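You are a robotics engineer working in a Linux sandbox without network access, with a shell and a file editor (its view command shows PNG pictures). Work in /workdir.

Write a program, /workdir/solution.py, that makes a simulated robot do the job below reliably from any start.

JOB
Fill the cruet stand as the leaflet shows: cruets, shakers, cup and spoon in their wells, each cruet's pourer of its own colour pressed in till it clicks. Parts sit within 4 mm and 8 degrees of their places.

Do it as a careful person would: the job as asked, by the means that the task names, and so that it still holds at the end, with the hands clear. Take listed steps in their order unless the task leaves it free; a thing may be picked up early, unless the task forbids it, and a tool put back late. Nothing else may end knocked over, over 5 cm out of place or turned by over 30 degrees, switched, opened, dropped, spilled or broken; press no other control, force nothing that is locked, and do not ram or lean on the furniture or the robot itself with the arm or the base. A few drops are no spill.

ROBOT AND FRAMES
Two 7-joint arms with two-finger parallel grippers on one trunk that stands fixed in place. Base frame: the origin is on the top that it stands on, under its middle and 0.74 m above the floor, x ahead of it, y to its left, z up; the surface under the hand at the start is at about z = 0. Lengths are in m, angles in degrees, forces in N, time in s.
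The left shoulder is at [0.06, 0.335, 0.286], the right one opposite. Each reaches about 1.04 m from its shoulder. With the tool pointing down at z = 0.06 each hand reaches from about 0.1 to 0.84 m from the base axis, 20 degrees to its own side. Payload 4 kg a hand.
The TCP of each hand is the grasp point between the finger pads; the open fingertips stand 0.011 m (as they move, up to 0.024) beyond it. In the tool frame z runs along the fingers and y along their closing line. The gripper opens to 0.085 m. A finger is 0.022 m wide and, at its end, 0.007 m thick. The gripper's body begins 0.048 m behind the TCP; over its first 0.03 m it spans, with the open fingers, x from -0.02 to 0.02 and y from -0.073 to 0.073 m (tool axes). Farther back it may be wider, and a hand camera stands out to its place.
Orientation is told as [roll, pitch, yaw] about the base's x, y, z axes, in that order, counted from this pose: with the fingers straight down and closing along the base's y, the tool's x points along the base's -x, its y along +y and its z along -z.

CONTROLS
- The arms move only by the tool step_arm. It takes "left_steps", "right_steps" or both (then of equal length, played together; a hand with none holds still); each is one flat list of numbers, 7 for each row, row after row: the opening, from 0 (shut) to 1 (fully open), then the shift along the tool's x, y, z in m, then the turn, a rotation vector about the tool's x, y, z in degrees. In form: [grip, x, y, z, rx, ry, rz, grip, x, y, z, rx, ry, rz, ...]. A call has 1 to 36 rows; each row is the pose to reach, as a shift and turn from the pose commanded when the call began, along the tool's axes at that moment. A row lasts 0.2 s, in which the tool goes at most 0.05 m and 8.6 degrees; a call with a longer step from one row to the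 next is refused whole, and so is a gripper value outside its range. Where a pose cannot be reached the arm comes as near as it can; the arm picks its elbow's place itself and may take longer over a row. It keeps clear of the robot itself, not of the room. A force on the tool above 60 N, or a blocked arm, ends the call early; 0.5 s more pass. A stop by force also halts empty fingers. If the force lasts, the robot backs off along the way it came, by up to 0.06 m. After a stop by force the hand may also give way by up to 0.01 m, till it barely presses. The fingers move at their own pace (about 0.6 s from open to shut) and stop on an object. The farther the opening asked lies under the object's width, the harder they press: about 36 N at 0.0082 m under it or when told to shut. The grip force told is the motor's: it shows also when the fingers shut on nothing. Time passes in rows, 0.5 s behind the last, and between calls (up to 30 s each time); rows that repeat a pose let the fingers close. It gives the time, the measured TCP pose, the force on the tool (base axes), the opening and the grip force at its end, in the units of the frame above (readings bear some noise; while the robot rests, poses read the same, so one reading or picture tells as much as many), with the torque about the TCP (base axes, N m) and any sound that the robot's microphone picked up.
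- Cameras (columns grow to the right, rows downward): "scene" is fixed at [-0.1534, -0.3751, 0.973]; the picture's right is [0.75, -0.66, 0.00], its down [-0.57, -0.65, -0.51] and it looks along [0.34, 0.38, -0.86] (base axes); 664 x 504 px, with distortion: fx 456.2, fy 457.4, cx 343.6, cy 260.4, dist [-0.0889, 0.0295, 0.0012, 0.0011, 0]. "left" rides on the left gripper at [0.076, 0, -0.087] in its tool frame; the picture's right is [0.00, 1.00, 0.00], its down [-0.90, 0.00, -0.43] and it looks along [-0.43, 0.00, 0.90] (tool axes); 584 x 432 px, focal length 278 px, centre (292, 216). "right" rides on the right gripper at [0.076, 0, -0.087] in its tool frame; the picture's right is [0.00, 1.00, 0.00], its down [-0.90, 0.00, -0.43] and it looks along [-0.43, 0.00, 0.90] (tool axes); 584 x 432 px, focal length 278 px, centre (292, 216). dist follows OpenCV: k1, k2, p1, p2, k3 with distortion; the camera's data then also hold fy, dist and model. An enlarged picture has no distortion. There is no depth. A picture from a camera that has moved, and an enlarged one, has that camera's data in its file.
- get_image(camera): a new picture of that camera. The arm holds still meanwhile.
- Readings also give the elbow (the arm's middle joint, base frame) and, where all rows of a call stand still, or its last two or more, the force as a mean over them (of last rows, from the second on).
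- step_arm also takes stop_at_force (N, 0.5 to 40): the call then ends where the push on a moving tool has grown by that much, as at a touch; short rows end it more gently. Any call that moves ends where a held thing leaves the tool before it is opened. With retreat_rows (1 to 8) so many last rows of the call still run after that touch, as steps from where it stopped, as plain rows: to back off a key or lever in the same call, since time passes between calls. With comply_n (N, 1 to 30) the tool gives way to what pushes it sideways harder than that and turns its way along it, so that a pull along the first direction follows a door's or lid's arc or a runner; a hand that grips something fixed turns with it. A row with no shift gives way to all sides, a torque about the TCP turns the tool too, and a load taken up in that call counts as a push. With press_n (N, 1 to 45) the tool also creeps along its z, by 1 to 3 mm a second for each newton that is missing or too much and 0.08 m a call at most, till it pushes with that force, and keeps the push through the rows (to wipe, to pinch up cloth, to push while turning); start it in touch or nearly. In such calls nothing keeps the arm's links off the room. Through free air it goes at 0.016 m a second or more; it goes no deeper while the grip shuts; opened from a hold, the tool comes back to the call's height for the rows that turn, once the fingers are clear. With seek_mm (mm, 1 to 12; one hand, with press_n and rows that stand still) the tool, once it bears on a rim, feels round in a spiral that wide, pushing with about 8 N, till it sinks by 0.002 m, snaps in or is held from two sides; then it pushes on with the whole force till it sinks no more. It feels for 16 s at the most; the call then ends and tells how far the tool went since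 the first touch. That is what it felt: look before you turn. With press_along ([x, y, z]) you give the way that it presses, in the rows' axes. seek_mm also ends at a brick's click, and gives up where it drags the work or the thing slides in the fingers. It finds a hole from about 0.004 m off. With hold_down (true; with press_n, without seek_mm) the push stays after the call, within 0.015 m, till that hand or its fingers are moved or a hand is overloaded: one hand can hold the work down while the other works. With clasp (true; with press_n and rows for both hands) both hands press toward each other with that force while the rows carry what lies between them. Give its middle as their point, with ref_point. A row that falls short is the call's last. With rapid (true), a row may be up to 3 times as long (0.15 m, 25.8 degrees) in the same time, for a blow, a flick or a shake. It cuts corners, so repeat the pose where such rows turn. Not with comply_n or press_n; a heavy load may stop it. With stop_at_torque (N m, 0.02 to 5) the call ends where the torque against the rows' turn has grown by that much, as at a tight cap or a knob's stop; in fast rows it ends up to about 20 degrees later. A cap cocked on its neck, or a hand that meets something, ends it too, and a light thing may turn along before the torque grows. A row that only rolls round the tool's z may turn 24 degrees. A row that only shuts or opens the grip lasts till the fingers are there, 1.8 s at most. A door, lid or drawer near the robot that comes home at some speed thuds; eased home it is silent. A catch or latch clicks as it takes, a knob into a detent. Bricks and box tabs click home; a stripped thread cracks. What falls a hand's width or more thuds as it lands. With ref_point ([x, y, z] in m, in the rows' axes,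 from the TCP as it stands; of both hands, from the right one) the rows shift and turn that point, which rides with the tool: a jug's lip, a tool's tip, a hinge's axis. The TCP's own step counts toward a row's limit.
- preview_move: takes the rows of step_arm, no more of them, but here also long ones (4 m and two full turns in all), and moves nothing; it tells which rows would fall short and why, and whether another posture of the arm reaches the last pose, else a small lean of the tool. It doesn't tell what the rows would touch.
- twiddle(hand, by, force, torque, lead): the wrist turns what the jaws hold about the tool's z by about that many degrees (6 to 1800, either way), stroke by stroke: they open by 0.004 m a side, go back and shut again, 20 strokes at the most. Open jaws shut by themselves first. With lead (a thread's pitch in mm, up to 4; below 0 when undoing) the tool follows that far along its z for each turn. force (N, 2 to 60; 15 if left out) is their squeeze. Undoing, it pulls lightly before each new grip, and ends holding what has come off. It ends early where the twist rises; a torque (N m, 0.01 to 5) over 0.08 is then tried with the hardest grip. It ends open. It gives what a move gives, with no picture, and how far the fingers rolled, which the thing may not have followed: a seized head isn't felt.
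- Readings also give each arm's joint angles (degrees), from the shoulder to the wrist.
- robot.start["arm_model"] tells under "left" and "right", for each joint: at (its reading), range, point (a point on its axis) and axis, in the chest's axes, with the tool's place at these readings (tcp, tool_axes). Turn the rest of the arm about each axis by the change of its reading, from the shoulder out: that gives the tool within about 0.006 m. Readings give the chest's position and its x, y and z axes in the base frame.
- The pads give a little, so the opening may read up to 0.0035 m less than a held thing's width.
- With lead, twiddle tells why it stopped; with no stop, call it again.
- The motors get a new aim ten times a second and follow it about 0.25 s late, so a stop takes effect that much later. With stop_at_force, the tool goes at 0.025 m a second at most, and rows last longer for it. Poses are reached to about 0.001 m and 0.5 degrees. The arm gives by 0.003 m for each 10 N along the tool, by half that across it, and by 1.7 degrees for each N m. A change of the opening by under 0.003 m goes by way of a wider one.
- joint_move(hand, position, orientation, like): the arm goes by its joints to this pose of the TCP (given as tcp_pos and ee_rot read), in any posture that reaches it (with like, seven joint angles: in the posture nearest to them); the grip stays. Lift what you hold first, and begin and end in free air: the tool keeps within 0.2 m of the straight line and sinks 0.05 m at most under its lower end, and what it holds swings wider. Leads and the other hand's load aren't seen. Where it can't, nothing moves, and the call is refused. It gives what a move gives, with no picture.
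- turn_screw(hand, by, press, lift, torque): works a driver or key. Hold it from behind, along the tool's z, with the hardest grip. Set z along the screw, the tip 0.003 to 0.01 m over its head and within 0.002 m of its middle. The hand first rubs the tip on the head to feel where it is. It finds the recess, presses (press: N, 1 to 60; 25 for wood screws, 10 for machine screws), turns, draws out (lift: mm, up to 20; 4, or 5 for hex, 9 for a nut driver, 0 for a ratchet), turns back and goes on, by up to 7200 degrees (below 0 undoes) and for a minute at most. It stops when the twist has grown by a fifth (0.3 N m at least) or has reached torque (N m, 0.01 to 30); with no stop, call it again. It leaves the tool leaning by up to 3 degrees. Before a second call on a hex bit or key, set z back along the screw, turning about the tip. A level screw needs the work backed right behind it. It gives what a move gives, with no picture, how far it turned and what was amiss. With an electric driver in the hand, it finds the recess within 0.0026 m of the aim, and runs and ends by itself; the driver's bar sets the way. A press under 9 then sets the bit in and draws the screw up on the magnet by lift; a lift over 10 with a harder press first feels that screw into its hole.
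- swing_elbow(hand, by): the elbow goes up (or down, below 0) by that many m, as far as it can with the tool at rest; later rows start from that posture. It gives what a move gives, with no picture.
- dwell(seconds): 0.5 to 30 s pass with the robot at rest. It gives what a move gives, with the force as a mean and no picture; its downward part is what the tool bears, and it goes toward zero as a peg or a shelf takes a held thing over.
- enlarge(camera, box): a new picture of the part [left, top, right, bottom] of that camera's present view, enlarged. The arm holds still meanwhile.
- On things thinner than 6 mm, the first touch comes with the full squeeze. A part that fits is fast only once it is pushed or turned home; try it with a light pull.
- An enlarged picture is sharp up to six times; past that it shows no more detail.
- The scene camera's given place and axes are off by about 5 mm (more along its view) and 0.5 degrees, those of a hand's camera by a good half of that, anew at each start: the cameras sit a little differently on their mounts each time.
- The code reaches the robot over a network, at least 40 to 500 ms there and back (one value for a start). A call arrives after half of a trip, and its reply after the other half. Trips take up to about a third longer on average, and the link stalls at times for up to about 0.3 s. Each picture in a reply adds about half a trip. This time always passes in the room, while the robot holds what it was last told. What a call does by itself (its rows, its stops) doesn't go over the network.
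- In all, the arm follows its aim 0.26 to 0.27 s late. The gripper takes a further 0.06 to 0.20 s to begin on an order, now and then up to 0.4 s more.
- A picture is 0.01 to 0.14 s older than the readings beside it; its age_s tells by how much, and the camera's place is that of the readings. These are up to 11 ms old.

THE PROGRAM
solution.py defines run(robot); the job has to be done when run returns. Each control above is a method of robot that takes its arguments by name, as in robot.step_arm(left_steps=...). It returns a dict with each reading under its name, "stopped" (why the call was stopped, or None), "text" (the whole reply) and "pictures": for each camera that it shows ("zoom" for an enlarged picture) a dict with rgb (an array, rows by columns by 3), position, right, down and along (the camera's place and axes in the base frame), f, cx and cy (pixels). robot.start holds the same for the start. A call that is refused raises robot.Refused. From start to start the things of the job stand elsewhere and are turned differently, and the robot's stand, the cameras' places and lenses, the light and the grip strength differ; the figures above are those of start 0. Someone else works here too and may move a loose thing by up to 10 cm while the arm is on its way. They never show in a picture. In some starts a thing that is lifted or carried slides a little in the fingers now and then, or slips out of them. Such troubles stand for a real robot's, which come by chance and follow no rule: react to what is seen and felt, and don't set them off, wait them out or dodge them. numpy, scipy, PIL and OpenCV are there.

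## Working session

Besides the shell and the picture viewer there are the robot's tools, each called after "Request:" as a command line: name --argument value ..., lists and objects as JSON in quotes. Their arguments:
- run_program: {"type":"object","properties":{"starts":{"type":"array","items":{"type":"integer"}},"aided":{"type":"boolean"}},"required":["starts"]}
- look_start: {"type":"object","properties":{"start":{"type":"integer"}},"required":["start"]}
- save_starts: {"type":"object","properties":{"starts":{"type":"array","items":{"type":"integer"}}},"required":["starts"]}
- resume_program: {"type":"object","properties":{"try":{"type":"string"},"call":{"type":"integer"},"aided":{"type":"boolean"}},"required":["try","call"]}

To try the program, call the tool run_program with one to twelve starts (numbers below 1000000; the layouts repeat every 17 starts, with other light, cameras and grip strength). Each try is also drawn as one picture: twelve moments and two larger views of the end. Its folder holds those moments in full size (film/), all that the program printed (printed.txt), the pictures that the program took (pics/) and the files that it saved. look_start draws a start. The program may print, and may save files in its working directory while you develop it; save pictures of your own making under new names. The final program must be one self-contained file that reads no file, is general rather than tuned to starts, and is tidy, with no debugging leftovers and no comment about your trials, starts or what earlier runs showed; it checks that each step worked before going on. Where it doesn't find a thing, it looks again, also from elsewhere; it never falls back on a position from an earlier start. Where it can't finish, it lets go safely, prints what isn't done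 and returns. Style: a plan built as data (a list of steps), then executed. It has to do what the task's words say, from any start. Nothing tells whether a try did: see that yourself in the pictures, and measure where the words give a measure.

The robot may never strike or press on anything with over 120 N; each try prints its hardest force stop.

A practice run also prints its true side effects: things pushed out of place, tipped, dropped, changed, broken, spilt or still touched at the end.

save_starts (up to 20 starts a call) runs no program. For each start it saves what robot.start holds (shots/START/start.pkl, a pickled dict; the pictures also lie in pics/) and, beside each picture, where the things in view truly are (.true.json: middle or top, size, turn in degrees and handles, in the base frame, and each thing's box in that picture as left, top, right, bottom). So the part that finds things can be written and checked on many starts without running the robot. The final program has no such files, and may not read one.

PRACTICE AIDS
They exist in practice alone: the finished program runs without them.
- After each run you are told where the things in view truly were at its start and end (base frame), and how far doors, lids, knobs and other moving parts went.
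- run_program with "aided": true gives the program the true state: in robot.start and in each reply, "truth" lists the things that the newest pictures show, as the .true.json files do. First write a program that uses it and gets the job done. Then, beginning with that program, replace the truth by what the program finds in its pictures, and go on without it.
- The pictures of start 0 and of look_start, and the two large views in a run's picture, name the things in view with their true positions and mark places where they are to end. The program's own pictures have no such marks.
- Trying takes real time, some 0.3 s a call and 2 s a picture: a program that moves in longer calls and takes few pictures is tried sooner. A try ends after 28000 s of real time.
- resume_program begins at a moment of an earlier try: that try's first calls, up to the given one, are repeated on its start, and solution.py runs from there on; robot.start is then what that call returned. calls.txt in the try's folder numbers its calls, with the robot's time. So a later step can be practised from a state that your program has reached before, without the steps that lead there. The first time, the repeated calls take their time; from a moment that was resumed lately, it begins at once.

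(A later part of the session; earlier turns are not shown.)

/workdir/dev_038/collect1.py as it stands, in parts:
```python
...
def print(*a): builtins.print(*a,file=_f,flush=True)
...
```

Request:
run_program --starts '[110,111,112,113,114,115,116,117,118,119,120,121]' --aided false

```text
start 110: the program ran to its end; ended at 1661 s after 885 calls; force stops 0; side effects: none; picture: runs/038_start110/film.png
truly, at the start (base frame, m): cruet stand middle [0.192, -0.132, 0.019], turned 171.0 degrees; oil cruet middle [0.435, 0.116, 0.071], turned 64.0 degrees; balsamic cruet middle [0.421, -0.05, 0.059], turned -3.0 degrees; lemon cruet middle [0.205, 0.255, 0.059], turned -59.0 degrees; syrup cruet middle [0.176, 0.022, 0.059], turned 129.0 degrees; steel mixing cup middle [0.469, -0.537, 0.04], turned 7.0 degrees; steel tablespoon middle [0.256, -0.536, 0.024], turned -147.0 degrees; salt shaker middle [0.309, 0.309, 0.035], turned -53.0 degrees; pepper shaker middle [0.262, 0.061, 0.047], turned 22.0 degrees; green pourer middle [0.417, -0.427, 0.041], turned 105.0 degrees; purple pourer middle [0.442, -0.258, 0.029], turned -103.0 degrees; yellow pourer middle [0.192, -0.351, 0.029], turned 60.0 degrees; orange pourer middle [0.385, -0.509, 0.041], turned -162.0 degrees; leaflet middle [0.625, -0.118, 0.133], turned -89.0 degrees; drying board middle [0.369, -0.49, 0.018], turned -92.0 degrees; bamboo board middle [0.364, 0.143, 0.006], turned -85.0 degrees
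truly, at the end (base frame, m): cruet stand middle [0.192, -0.132, 0.019], turned 171.0 degrees; oil cruet middle [0.285, -0.189, 0.073], turned 170.0 degrees; balsamic cruet middle [0.217, -0.178, 0.073], turned 172.0 degrees; lemon cruet middle [0.152, -0.168, 0.073], turned 171.0 degrees; syrup cruet middle [0.085, -0.156, 0.073], turned 170.0 degrees; steel mixing cup middle [0.291, -0.11, 0.042], turned -1.0 degrees; steel tablespoon middle [0.22, -0.114, 0.081], turned 171.0 degrees; salt shaker middle [0.161, -0.096, 0.049], turned -77.0 degrees; pepper shaker middle [0.097, -0.086, 0.049], turned -32.0 degrees; green pourer middle [0.285, -0.189, 0.147], turned 155.0 degrees; purple pourer middle [0.217, -0.178, 0.147], turned -21.0 degrees; yellow pourer middle [0.152, -0.168, 0.147], turned -86.0 degrees; orange pourer middle [0.085, -0.156, 0.147], turned -139.0 degrees
The cruet stand is filled.

start 111: the program ran to its end; ended at 1397 s after 863 calls; force stops 0; side effects: none; picture: runs/038_start111/film.png
truly, at the start (base frame, m): cruet stand middle [0.235, 0.022, 0.019], turned -91.0 degrees; oil cruet middle [0.316, 0.474, 0.059], turned 79.0 degrees; balsamic cruet middle [0.343, 0.39, 0.071], turned 67.0 degrees; lemon cruet middle [0.293, 0.203, 0.071], turned 114.0 degrees; syrup cruet middle [0.42, 0.122, 0.059], turned 10.0 degrees; steel mixing cup middle [0.285, -0.209, 0.04], turned 16.0 degrees; steel tablespoon middle [0.419, -0.207, 0.015], turned -166.0 degrees; salt shaker middle [0.156, 0.225, 0.035], turned 167.0 degrees; pepper shaker middle [0.48, 0.325, 0.017], turned -87.0 degrees; green pourer middle [0.22, -0.453, 0.029], turned -127.0 degrees; purple pourer middle [0.276, -0.356, 0.025], turned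 91.0 degrees; yellow pourer middle [0.15, -0.374, 0.029], turned -99.0 degrees; orange pourer middle [0.385, -0.485, 0.013], turned -1.0 degrees; leaflet middle [0.567, 0.019, 0.133], turned -90.0 degrees; drying board middle [0.306, -0.287, 0.018], turned -90.0 degrees
truly, at the end (base frame, m): cruet stand middle [0.235, 0.022, 0.019], turned -91.0 degrees; oil cruet middle [0.279, 0.122, 0.073], turned -93.0 degrees; balsamic cruet middle [0.277, 0.053, 0.073], turned -90.0 degrees; lemon cruet middle [0.276, -0.012, 0.073], turned -91.0 degrees; syrup cruet middle [0.276, -0.079, 0.073], turned -91.0 degrees; steel mixing cup middle [0.2, 0.116, 0.042], turned 137.0 degrees; steel tablespoon middle [0.213, 0.047, 0.081], turned -92.0 degrees; salt shaker middle [0.206, -0.014, 0.049], turned -86.0 degrees; pepper shaker middle [0.205, -0.077, 0.049], turned -102.0 degrees; green pourer middle [0.279, 0.122, 0.147], turned 80.0 degrees; purple pourer middle [0.277, 0.053, 0.147], turned -155.0 degrees; yellow pourer middle [0.276, -0.012, 0.147], turned -115.0 degrees; orange pourer middle [0.276, -0.079, 0.147], turned -128.0 degrees
The cruet stand is filled.

start 112: the program ran to its end; ended at 1463 s after 883 calls; force stops 0; side effects: none; picture: runs/038_start112/film.png
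truly, at the start (base frame, m): cruet stand middle [0.21, 0.084, 0.019], turned -172.0 degrees; oil cruet middle [0.393, 0.437, 0.071], turned 83.0 degrees; balsamic cruet middle [0.471, 0.149, 0.059], turned -10.0 degrees; lemon cruet middle [0.399, 0.197, 0.059], turned 169.0 degrees; syrup cruet middle [0.432, 0.308, 0.071], turned 115.0 degrees; steel mixing cup middle [0.207, -0.321, 0.033], turned 165.0 degrees; steel tablespoon middle [0.414, -0.15, 0.014], turned 175.0 degrees; salt shaker middle [0.43, 0.518, 0.035], turned 62.0 degrees; pepper shaker middle [0.469, 0.453, 0.047], turned -4.0 degrees; green pourer middle [0.398, -0.25, 0.041], turned 59.0 degrees; purple pourer middle [0.456, -0.173, 0.041], turned 25.0 degrees; yellow pourer middle [0.225, -0.401, 0.029], turned 5.0 degrees; orange pourer middle [0.324, -0.316, 0.041], turned 84.0 degrees; drying board middle [0.356, -0.237, 0.018], turned -90.0 degrees; leaflet middle [0.621, 0.099, 0.133], turned -93.0 degrees; bamboo board middle [0.356, 0.353, 0.006], turned -90.0 degrees
truly, at the end (base frame, m): cruet stand middle [0.21, 0.084, 0.019], turned -172.0 degrees; oil cruet middle [0.315, 0.056, 0.073], turned -173.0 degrees; balsamic cruet middle [0.248, 0.048, 0.073], turned -173.0 degrees; lemon cruet middle [0.182, 0.038, 0.073], turned -174.0 degrees; syrup cruet middle [0.118, 0.029, 0.073], turned -169.0 degrees; steel mixing cup middle [0.298, 0.133, 0.042], turned 157.0 degrees; steel tablespoon middle [0.233, 0.11, 0.081], turned -172.0 degrees; salt shaker middle [0.171, 0.109, 0.049], turned 26.0 degrees; pepper shaker middle [0.107, 0.101, 0.049], turned -90.0 degrees; green pourer middle [0.315, 0.056, 0.147], turned 97.0 degrees; purple pourer middle [0.248, 0.048,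 0.147], turned 120.0 degrees; yellow pourer middle [0.182, 0.038, 0.147], turned -138.0 degrees; orange pourer middle [0.118, 0.029, 0.147], turned 47.0 degrees
the spoon may have been moved
The cruet stand is filled.

start 113: the program ran to its end; ended at 2022 s after 1108 calls; force stops 0; side effects: none; picture: runs/038_start113/film.png
truly, at the start (base frame, m): cruet stand middle [0.287, -0.059, 0.019], turned -90.0 degrees; oil cruet middle [0.452, -0.035, 0.059], turned 156.0 degrees; balsamic cruet middle [0.332, 0.195, 0.071], turned 101.0 degrees; syrup cruet middle [0.414, 0.239, 0.071], turned 98.0 degrees; steel mixing cup middle [0.345, -0.272, 0.04], turned 58.0 degrees; steel tablespoon middle [0.127, -0.237, 0.004], turned 92.0 degrees; salt shaker middle [0.176, 0.357, 0.017], turned 80.0 degrees; pepper shaker middle [0.46, 0.062, 0.035], turned -167.0 degrees; green pourer middle [0.29, -0.483, 0.029], turned 146.0 degrees; purple pourer middle [0.47, -0.15, 0.029], turned -55.0 degrees; yellow pourer middle [0.199, -0.436, 0.029], turned 162.0 degrees; orange pourer middle [0.221, -0.251, 0.029], turned 73.0 degrees; leaflet middle [0.613, -0.022, 0.133], turned -90.0 degrees; drying board middle [0.356, -0.337, 0.018], turned -90.0 degrees
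truly, at the end (base frame, m): cruet stand middle [0.287, -0.059, 0.019], turned -90.0 degrees; oil cruet middle [0.328, 0.042, 0.073], turned -90.0 degrees; balsamic cruet middle [0.328, -0.024, 0.073], turned -90.0 degrees; lemon cruet middle [0.329, -0.092, 0.073], turned -89.0 degrees; syrup cruet middle [0.329, -0.159, 0.073], turned -90.0 degrees; steel mixing cup middle [0.25, 0.034, 0.042], turned 161.0 degrees; steel tablespoon middle [0.265, -0.032, 0.081], turned -90.0 degrees; salt shaker middle [0.256, -0.095, 0.049], turned -48.0 degrees; pepper shaker middle [0.257, -0.158, 0.049], turned -2.0 degrees; green pourer middle [0.328, 0.042, 0.147], turned 128.0 degrees; purple pourer middle [0.328, -0.024, 0.147], turned -115.0 degrees; yellow pourer middle [0.329, -0.092, 0.147], turned 177.0 degrees; orange pourer middle [0.329, -0.159, 0.147], turned 28.0 degrees
the lemon cruet slipped out of the fingers
the salt shaker may have been moved
the cup may have been moved
The cruet stand is filled.

start 114: the program ran to its end; ended at 1410 s after 893 calls; force stops 0; side effects: none; picture: runs/038_start114/film.png
truly, at the start (base frame, m): cruet stand middle [0.316, -0.042, 0.019], turned -90.0 degrees; oil cruet middle [0.57, 0.293, 0.022], turned 85.0 degrees; lemon cruet middle [0.448, 0.227, 0.071], turned 100.0 degrees; syrup cruet middle [0.27, 0.213, 0.071], turned 104.0 degrees; steel mixing cup middle [0.441, -0.344, 0.04], turned 83.0 degrees; steel tablespoon middle [0.4, -0.098, 0.039], turned 61.0 degrees; salt shaker middle [0.238, 0.428, 0.035], turned 45.0 degrees; pepper shaker middle [0.24, 0.326, 0.047], turned -132.0 degrees; green pourer middle [0.324, -0.451, 0.041], turned -155.0 degrees; purple pourer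 middle [0.467, -0.035, 0.029], turned -131.0 degrees; yellow pourer middle [0.211, -0.132, 0.029], turned 110.0 degrees; orange pourer middle [0.445, -0.253, 0.029], turned -97.0 degrees; leaflet middle [0.61, -0.032, 0.133], turned -89.0 degrees; drying board middle [0.348, -0.374, 0.018], turned -100.0 degrees; bamboo board middle [0.361, 0.237, 0.006], turned -90.0 degrees
truly, at the end (base frame, m): cruet stand middle [0.316, -0.042, 0.019], turned -90.0 degrees; oil cruet middle [0.358, 0.06, 0.073], turned -90.0 degrees; balsamic cruet middle [0.357, -0.009, 0.073], turned -89.0 degrees; lemon cruet middle [0.357, -0.076, 0.073], turned -91.0 degrees; syrup cruet middle [0.357, -0.142, 0.073], turned -89.0 degrees; steel mixing cup middle [0.279, 0.052, 0.042], turned 173.0 degrees; steel tablespoon middle [0.294, -0.017, 0.081], turned -90.0 degrees; salt shaker middle [0.286, -0.077, 0.049], turned 165.0 degrees; pepper shaker middle [0.286, -0.142, 0.049], turned 3.0 degrees; green pourer middle [0.358, 0.06, 0.147], turned -170.0 degrees; purple pourer middle [0.357, -0.009, 0.147], turned -176.0 degrees; yellow pourer middle [0.357, -0.076, 0.147], turned -101.0 degrees; orange pourer middle [0.357, -0.142, 0.147], turned 159.0 degrees
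The cruet stand is filled.

start 115: the program ran to its end; ended at 1521 s after 966 calls; force stops 0; side effects: none; picture: runs/038_start115/film.png
truly, at the start (base frame, m): cruet stand middle [0.287, -0.031, 0.019], turned -94.0 degrees; oil cruet middle [0.194, 0.273, 0.059], turned 86.0 degrees; balsamic cruet middle [0.197, 0.353, 0.059], turned -113.0 degrees; lemon cruet middle [0.562, 0.264, 0.022], turned -90.0 degrees; steel mixing cup middle [0.178, -0.228, 0.028], turned -36.0 degrees; steel tablespoon middle [0.227, -0.448, 0.007], turned -144.0 degrees; salt shaker middle [0.434, 0.397, 0.035], turned -171.0 degrees; pepper shaker middle [0.357, 0.156, 0.047], turned 105.0 degrees; green pourer middle [0.306, -0.514, 0.029], turned 58.0 degrees; purple pourer middle [0.426, -0.044, 0.029], turned -107.0 degrees; yellow pourer middle [0.396, -0.292, 0.041], turned -114.0 degrees; orange pourer middle [0.489, -0.308, 0.029], turned -75.0 degrees; leaflet middle [0.609, -0.029, 0.133], turned -87.0 degrees; drying board middle [0.356, -0.337, 0.018], turned -90.0 degrees; bamboo board middle [0.356, 0.253, 0.006], turned -90.0 degrees
truly, at the end (base frame, m): cruet stand middle [0.287, -0.031, 0.019], turned -94.0 degrees; oil cruet middle [0.338, 0.067, 0.073], turned -95.0 degrees; balsamic cruet middle [0.33, -0.001, 0.073], turned -97.0 degrees; lemon cruet middle [0.328, -0.067, 0.073], turned -93.0 degrees; syrup cruet middle [0.322, -0.135, 0.073], turned -94.0 degrees; steel mixing cup middle [0.258, 0.065, 0.042], turned -11.0 degrees; steel tablespoon middle [0.268, -0.005, 0.081], turned -94.0 degrees; salt shaker middle [0.255, -0.065, 0.049], turned -70.0 degrees; pepper shaker middle [0.251, -0.129, 0.049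], turned 57.0 degrees; green pourer middle [0.338, 0.067, 0.147], turned 144.0 degrees; purple pourer middle [0.33, -0.001, 0.147], turned -158.0 degrees; yellow pourer middle [0.328, -0.067, 0.147], turned 34.0 degrees; orange pourer middle [0.322, -0.135, 0.147], turned -79.0 degrees
the spoon may have been moved
The cruet stand is filled.

start 116: the program ran to its end; ended at 1966 s after 1107 calls; force stops 0; side effects: none; picture: runs/038_start116/film.png
truly, at the start (base frame, m): cruet stand middle [0.235, 0.111, 0.019], turned -87.0 degrees; oil cruet middle [0.351, 0.381, 0.071], turned 152.0 degrees; balsamic cruet middle [0.275, 0.589, 0.059], turned -76.0 degrees; lemon cruet middle [0.52, 0.604, 0.022], turned -2.0 degrees; syrup cruet middle [0.453, 0.248, 0.059], turned 0.0 degrees; steel mixing cup middle [0.199, -0.317, 0.028], turned -129.0 degrees; steel tablespoon middle [0.464, -0.236, 0.008], turned -55.0 degrees; salt shaker middle [0.168, 0.379, 0.017], turned -89.0 degrees; pepper shaker middle [0.344, 0.466, 0.047], turned -45.0 degrees; green pourer middle [0.204, -0.084, 0.029], turned 133.0 degrees; purple pourer middle [0.424, -0.33, 0.029], turned -171.0 degrees; yellow pourer middle [0.398, -0.206, 0.041], turned -141.0 degrees; orange pourer middle [0.466, -0.108, 0.041], turned -124.0 degrees; drying board middle [0.356, -0.187, 0.018], turned -90.0 degrees; leaflet middle [0.626, 0.12, 0.133], turned -89.0 degrees; bamboo board middle [0.356, 0.403, 0.006], turned -90.0 degrees
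truly, at the end (base frame, m): cruet stand middle [0.235, 0.111, 0.019], turned -87.0 degrees; oil cruet middle [0.272, 0.214, 0.073], turned -87.0 degrees; balsamic cruet middle [0.275, 0.147, 0.073], turned -87.0 degrees; lemon cruet middle [0.279, 0.08, 0.073], turned -87.0 degrees; syrup cruet middle [0.281, 0.013, 0.073], turned -88.0 degrees; steel mixing cup middle [0.193, 0.204, 0.042], turned 54.0 degrees; steel tablespoon middle [0.212, 0.137, 0.081], turned -87.0 degrees; salt shaker middle [0.207, 0.074, 0.049], turned 145.0 degrees; pepper shaker middle [0.21, 0.009, 0.049], turned 63.0 degrees; green pourer middle [0.272, 0.214, 0.147], turned -104.0 degrees; purple pourer middle [0.275, 0.147, 0.147], turned 102.0 degrees; yellow pourer middle [0.279, 0.08, 0.147], turned 132.0 degrees; orange pourer middle [0.281, 0.013, 0.147], turned 28.0 degrees
the syrup cruet slipped out of the fingers
the salt shaker may have been moved
The cruet stand is filled.

start 117: the program ran to its end; ended at 1398 s after 932 calls; force stops 0; side effects: none; picture: runs/038_start117/film.png
truly, at the start (base frame, m): cruet stand middle [0.245, 0.163, 0.019], turned 74.0 degrees; oil cruet middle [0.446, 0.524, 0.071], turned 14.0 degrees; balsamic cruet middle [0.376, 0.557, 0.071], turned 29.0 degrees; lemon cruet middle [0.185, 0.36, 0.059], turned 124.0 degrees; syrup cruet middle [0.47, 0.442, 0.071], turned 51.0 degrees; steel mixing cup middle [0.467, -0.166, 0.04], turned 125.0 degrees; steel tablespoon middle [0.371, -0.095, 0.016], turned 121.0 degrees; salt shaker middle [0.211, 0.513, 0.035], turned -54.0 degrees; pepper shaker middle [0.4, 0.273, 0.035], turned 129.0 degrees; green pourer middle [0.395, -0.276, 0.041], turned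 -96.0 degrees; purple pourer middle [0.474, -0.269, 0.041], turned -180.0 degrees; yellow pourer middle [0.451, -0.013, 0.029], turned -51.0 degrees; orange pourer middle [0.214, -0.149, 0.029], turned 45.0 degrees; leaflet middle [0.608, 0.132, 0.133], turned -88.0 degrees; drying board middle [0.35, -0.156, 0.018], turned -86.0 degrees; bamboo board middle [0.356, 0.453, 0.006], turned -90.0 degrees
truly, at the end (base frame, m): cruet stand middle [0.245, 0.163, 0.019], turned 74.0 degrees; oil cruet middle [0.175, 0.079, 0.073], turned 74.0 degrees; balsamic cruet middle [0.196, 0.143, 0.073], turned 73.0 degrees; lemon cruet middle [0.214, 0.207, 0.073], turned 74.0 degrees; syrup cruet middle [0.232, 0.272, 0.073], turned 74.0 degrees; steel mixing cup middle [0.253, 0.063, 0.042], turned -161.0 degrees; steel tablespoon middle [0.259, 0.133, 0.081], turned 74.0 degrees; salt shaker middle [0.284, 0.189, 0.049], turned -161.0 degrees; pepper shaker middle [0.301, 0.25, 0.049], turned 56.0 degrees; green pourer middle [0.175, 0.079, 0.147], turned -98.0 degrees; purple pourer middle [0.196, 0.143, 0.147], turned -106.0 degrees; yellow pourer middle [0.214, 0.207, 0.147], turned 54.0 degrees; orange pourer middle [0.232, 0.272, 0.147], turned 134.0 degrees
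the pepper shaker may have been moved
The cruet stand is filled.

start 118: the program ran to its end; ended at 2091 s after 1102 calls; force stops 0; side effects: none; picture: runs/038_start118/film.png
truly, at the start (base frame, m): cruet stand middle [0.31, -0.008, 0.019], turned -20.0 degrees; oil cruet middle [0.329, 0.3, 0.071], turned 72.0 degrees; balsamic cruet middle [0.198, 0.312, 0.059], turned -15.0 degrees; lemon cruet middle [0.465, 0.455, 0.022], turned 1.0 degrees; syrup cruet middle [0.267, 0.201, 0.071], turned 91.0 degrees; steel mixing cup middle [0.255, -0.485, 0.028], turned -7.0 degrees; steel tablespoon middle [0.407, -0.492, 0.004], turned -112.0 degrees; salt shaker middle [0.248, 0.431, 0.035], turned 107.0 degrees; pepper shaker middle [0.32, 0.431, 0.017], turned -1.0 degrees; green pourer middle [0.158, -0.342, 0.013], turned -128.0 degrees; purple pourer middle [0.169, -0.253, 0.013], turned -99.0 degrees; yellow pourer middle [0.323, -0.251, 0.041], turned 78.0 degrees; orange pourer middle [0.338, -0.169, 0.029], turned 73.0 degrees; leaflet middle [0.615, -0.07, 0.133], turned -92.0 degrees; drying board middle [0.347, -0.335, 0.018], turned -95.0 degrees; bamboo board middle [0.367, 0.254, 0.006], turned -89.0 degrees
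truly, at the end (base frame, m): cruet stand middle [0.31, -0.008, 0.019], turned -20.0 degrees; oil cruet middle [0.23, 0.066, 0.073], turned -21.0 degrees; balsamic cruet middle [0.292, 0.042, 0.073], turned -19.0 degrees; lemon cruet middle [0.356, 0.021, 0.073], turned -20.0 degrees; syrup cruet middle [0.419, -0.003, 0.073], turned -20.0 degrees; steel mixing cup middle [0.209, -0.009, 0.042], turned -161.0 degrees; steel tablespoon middle [0.277, -0.019, 0.081], turned -20.0 degrees; salt shaker middle [0.334, -0.048, 0.049], turned -94.0 degrees; pepper shaker middle [0.392, -0.071, 0.049], turned -26.0 degrees; green pourer middle [0.23, 0.066, 0.147], turned -55.0 degrees; purple pourer middle [0.292, 0.042, 0.147], turned 16.0 degrees; yellow pourer middle [0.356, 0.021, 0.147], turned 164.0 degrees; orange pourer middle [0.419, -0.003, 0.147], turned 112.0 degrees
The cruet stand is filled.

start 119: the program ran to its end; ended at 1721 s after 966 calls; force stops 0; side effects: none; picture: runs/038_start119/film.png
truly, at the start (base frame, m): cruet stand middle [0.322, 0.069, 0.019], turned -93.0 degrees; oil cruet middle [0.457, 0.24, 0.071], turned 36.0 degrees; balsamic cruet middle [0.39, 0.538, 0.059], turned 90.0 degrees; lemon cruet middle [0.2, 0.432, 0.059], turned 11.0 degrees; syrup cruet middle [0.262, 0.269, 0.071], turned -105.0 degrees; steel mixing cup middle [0.193, -0.181, 0.028], turned -32.0 degrees; steel tablespoon middle [0.288, -0.117, 0.024], turned 104.0 degrees; salt shaker middle [0.306, 0.335, 0.047], turned 127.0 degrees; pepper shaker middle [0.181, 0.206, 0.035], turned -59.0 degrees; green pourer middle [0.205, -0.346, 0.029], turned 59.0 degrees; purple pourer middle [0.488, -0.341, 0.041], turned -26.0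 degrees; yellow pourer middle [0.2, -0.262, 0.029], turned 152.0 degrees; orange pourer middle [0.442, -0.252, 0.041], turned 15.0 degrees; drying board middle [0.372, -0.238, 0.018], turned -90.0 degrees; leaflet middle [0.62, 0.042, 0.133], turned -92.0 degrees; bamboo board middle [0.359, 0.361, 0.006], turned -90.0 degrees
truly, at the end (base frame, m): cruet stand middle [0.322, 0.069, 0.019], turned -93.0 degrees; oil cruet middle [0.369, 0.166, 0.073], turned -93.0 degrees; balsamic cruet middle [0.365, 0.1, 0.073], turned -93.0 degrees; lemon cruet middle [0.363, 0.032, 0.073], turned -91.0 degrees; syrup cruet middle [0.358, -0.035, 0.073], turned -90.0 degrees; steel mixing cup middle [0.291, 0.164, 0.042], turned 115.0 degrees; steel tablespoon middle [0.301, 0.096, 0.081], turned -93.0 degrees; salt shaker middle [0.291, 0.035, 0.049], turned -176.0 degrees; pepper shaker middle [0.287, -0.03, 0.049], turned -92.0 degrees; green pourer middle [0.369, 0.166, 0.147], turned 10.0 degrees; purple pourer middle [0.365, 0.1, 0.147], turned 107.0 degrees; yellow pourer middle [0.363, 0.032, 0.147], turned 92.0 degrees; orange pourer middle [0.358, -0.035, 0.147], turned 163.0 degrees
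The cruet stand is filled.

start 120: the program ran to its end; ended at 3613 s after 2384 calls; force stops 0; side effects: none; picture: runs/038_start120/film.png
truly, at the start (base frame, m): cruet stand middle [0.277, -0.098, 0.019], turned 2.0 degrees; oil cruet middle [0.289, 0.386, 0.059], turned -101.0 degrees; lemon cruet middle [0.14, 0.165, 0.022], turned 92.0 degrees; syrup cruet middle [0.416, 0.348, 0.059], turned 166.0 degrees; steel mixing cup middle [0.459, -0.266, 0.04], turned -154.0 degrees; steel tablespoon middle [0.32, -0.506, 0.012], turned 3.0 degrees; salt shaker middle [0.28, 0.12, 0.047], turned -151.0 degrees; pepper shaker middle [0.436, 0.175, 0.047], turned -93.0 degrees; green pourer middle [0.42, -0.552, 0.029], turned -10.0 degrees; purple pourer middle [0.223, -0.541, 0.029], turned -117.0 degrees; yellow pourer middle [0.349, -0.272, 0.025], turned -92.0 degrees; orange pourer middle [0.368, -0.295, 0.041], turned -51.0 degrees; drying board middle [0.354, -0.375, 0.018], turned -89.0 degrees; leaflet middle [0.63, -0.084, 0.133], turned -89.0 degrees; bamboo board middle [0.359, 0.198, 0.006], turned -90.0 degrees
truly, at the end (base frame, m): cruet stand middle [0.277, -0.098, 0.019], turned 2.0 degrees; oil cruet middle [0.175, -0.06, 0.073], turned 1.0 degrees; balsamic cruet middle [0.243, -0.058, 0.073], turned 1.0 degrees; lemon cruet middle [0.311, -0.055, 0.073], turned 3.0 degrees; syrup cruet middle [0.375, -0.053, 0.073], turned 0.0 degrees; steel mixing cup middle [0.186, -0.137, 0.042], turned 92.0 degrees; steel tablespoon middle [0.251, -0.12, 0.081], turned 2.0 degrees; salt shaker middle [0.314, -0.126, 0.049], turned -151.0 degrees; pepper shaker middle [0.379, -0.124, 0.049], turned -87.0 degrees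; green pourer middle [0.175, -0.06, 0.147], turned -122.0 degrees; purple pourer middle [0.243, -0.058, 0.147], turned 51.0 degrees; yellow pourer middle [0.311, -0.055, 0.147], turned 80.0 degrees; orange pourer middle [0.375, -0.053, 0.147], turned -1.0 degrees
the lemon cruet may have been moved
the green pourer slipped out of the fingers
the spoon may have been moved
The cruet stand is filled.

start 121: the program ran to its end; ended at 1719 s after 1014 calls; force stops 0; side effects: none; picture: runs/038_start121/film.png
truly, at the start (base frame, m): cruet stand middle [0.34, 0.125, 0.019], turned -179.0 degrees; oil cruet middle [0.348, 0.358, 0.071], turned -35.0 degrees; balsamic cruet middle [0.26, 0.287, 0.059], turned -123.0 degrees; lemon cruet middle [0.472, 0.262, 0.059], turned 93.0 degrees; syrup cruet middle [0.256, 0.628, 0.059], turned 91.0 degrees; steel mixing cup middle [0.326, -0.134, 0.04], turned -32.0 degrees; steel tablespoon middle [0.242, -0.253, 0.008], turned 53.0 degrees; salt shaker middle [0.392, 0.435, 0.047], turned -142.0 degrees; pepper shaker middle [0.174, 0.441, 0.018], turned 89.0 degrees; green pourer middle [0.405, 0.019, 0.013], turned 29.0 degrees; purple pourer middle [0.408, -0.063, 0.041], turned 114.0 degrees; yellow pourer middle [0.35, -0.276, 0.029], turned 102.0 degrees; orange pourer middle [0.337, 0.007, 0.029], turned 157.0 degrees; leaflet middle [0.623, 0.101, 0.133], turned -92.0 degrees; drying board middle [0.356, -0.137, 0.018], turned -90.0 degrees; bamboo board middle [0.356, 0.453, 0.006], turned -90.0 degrees
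truly, at the end (base frame, m): cruet stand middle [0.34, 0.125, 0.019], turned -179.0 degrees; oil cruet middle [0.441, 0.084, 0.073], turned -178.0 degrees; balsamic cruet middle [0.373, 0.083, 0.073], turned 180.0 degrees; lemon cruet middle [0.308, 0.082, 0.073], turned 178.0 degrees; syrup cruet middle [0.24, 0.081, 0.073], turned -179.0 degrees; steel mixing cup middle [0.432, 0.162, 0.042], turned 14.0 degrees; steel tablespoon middle [0.366, 0.148, 0.081], turned -179.0 degrees; salt shaker middle [0.304, 0.154, 0.049], turned -171.0 degrees; pepper shaker middle [0.24, 0.154, 0.049], turned -78.0 degrees; green pourer middle [0.441, 0.084, 0.147], turned 82.0 degrees; purple pourer middle [0.373, 0.083, 0.147], turned 100.0 degrees; yellow pourer middle [0.308, 0.082, 0.147], turned -57.0 degrees; orange pourer middle [0.24, 0.081, 0.147], turned 22.0 degrees
the yellow pourer slipped out of the fingers
The cruet stand is filled.
```

```bash
cd /workdir && python - <<'EOF'
import re
s=open('tmp/v032.py').read()
new='''D={
110:[(.192,-.132,171),(.285,-.189,170),(.217,-.178,172),(.152,-.168,171),(.085,-.156,170),(.291,-.11),(.22,-.114,171),(.161,-.096),(.097,-.086)],
111:[(.235,.022,-91),(.279,.122,-93),(.277,.053,-90),(.276,-.012,-91),(.276,-.079,-91),(.2,.116),(.213,.047,-92),(.206,-.014),(.205,-.077)],
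112:[(.21,.084,-172),(.315,.056,-173),(.248,.048,-173),(.182,.038,-174),(.118,.029,-169),(.298,.133),(.233,.11,-172),(.171,.109),(.107,.101)],
113:[(.287,-.059,-90),(.328,.042,-90),(.328,-.024,-90),(.329,-.092,-89),(.329,-.159,-90),(.25,.034),(.265,-.032,-90),(.256,-.095),(.257,-.158)],
114:[(.316,-.042,-90),(.358,.06,-90),(.357,-.009,-89),(.357,-.076,-91),(.357,-.142,-89),(.279,.052),(.294,-.017,-90),(.286,-.077),(.286,-.142)],
115:[(.287,-.031,-94),(.338,.067,-95),(.33,-.001,-97),(.328,-.067,-93),(.322,-.135,-94),(.258,.065),(.268,-.005,-94),(.255,-.065),(.251,-.129)],
116:[(.235,.111,-87),(.272,.214,-87),(.275,.147,-87),(.279,.08,-87),(.281,.013,-88),(.193,.204),(.212,.137,-87),(.207,.074),(.21,.009)],
117:[(.245,.163,74),(.175,.079,74),(.196,.143,73),(.214,.207,74),(.232,.272,74),(.253,.063),(.259,.133,74),(.284,.189),(.301,.25)],
118:[(.31,-.008,-20),(.23,.066,-21),(.292,.042,-19),(.356,.021,-20),(.419,-.003,-20),(.209,-.009),(.277,-.019,-20),(.334,-.048),(.392,-.071)],
119:[(.322,.069,-93),(.369,.166,-93),(.365,.1,-93),(.363,.032,-91),(.358,-.035,-90),(.291,.164),(.301,.096,-93),(.291,.035),(.287,-.03)],
120:[(.277,-.098,2),(.175,-.06,1),(.243,-.058,1),(.311,-.055,3),(.375,-.053,0),(.186,-.137),(.251,-.12,2),(.314,-.126),(.379,-.124)],
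121:[(.34,.125,-179),(.441,.084,-178),(.373,.083,180),(.308,.082,178),(.24,.081,-179),(.432,.162),(.366,.148,-179),(.304,.154),(.24,.154)],
}
W='''
exec(s[:s.index('D={')]+new+s[s.index('W=')+2:])
EOF
python - <<'EOF'
import glob,cv2,numpy as np,os
n=lambda p:int(os.path.basename(p).split('_')[0])
P=sorted(glob.glob('/workdir/runs/038_start120/pics/*.png'),key=n); Z=[p for p in P if 'zoom' in p]
print(len(P),len(Z),n(P[-1]))
T=[]
for p in Z[::max(1,len(Z)//96+1)][:96]:
    im=cv2.resize(cv2.imread(p),(146,108),interpolation=cv2.INTER_AREA); cv2.putText(im,str(n(p)),(2,12),0,0.45,(0,255,255),2); T.append(im)
while len(T)%12:T.append(T[0]*0)
cv2.imwrite('/workdir/tmp/m120.png',np.vstack([np.hstack(T[i:i+12]) for i in range(0,len(T),12)]))
EOF
```

```text
110 [0.4 1.7 0.4 2.1 1.3 1.2 0.8 1.2] max mm 2.1 max deg 1
111 [0.4 1.9 0.5 0.8 0.9 1.4 1.7 1.8] max mm 1.9 max deg 2
112 [0.5 1.4 0.7 1.8 0.3 0.4 0.9 1.2] max mm 1.8 max deg 3
113 [1.1 1.8 0.5 0.5 1.4 1.1 1.  1. ] max mm 1.8 max deg 1
114 [1.5 1.1 1.1 1.1 1.  1.1 1.  0. ] max mm 1.5 max deg 1
115 [2.2 1.3 1.5 0.8 0.5 2.2 0.5 1. ] max mm 2.2 max deg 3
116 [0.5 0.4 0.4 1.2 1.5 1.5 0.5 0.6] max mm 1.5 max deg 1
117 [2.2 0.9 0.3 0.9 0.8 1.3 0.4 0.9] max mm 2.2 max deg 1
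118 [0.2 1.3 1.  0.2 0.8 1.5 0.7 1.8] max mm 1.8 max deg 1
119 [1.2 0.7 1.6 1.6 0.8 0.2 0.9 0.7] max mm 1.6 max deg 3
120 [0.5 1.2 2.  1.1 1.7 1.6 0.7 1.1] max mm 2.0 max deg 2
121 [0.8 1.4 0.9 0.4 1.5 0.4 0.6 0.9] max mm 1.5 max deg 3
554 320 2460
```

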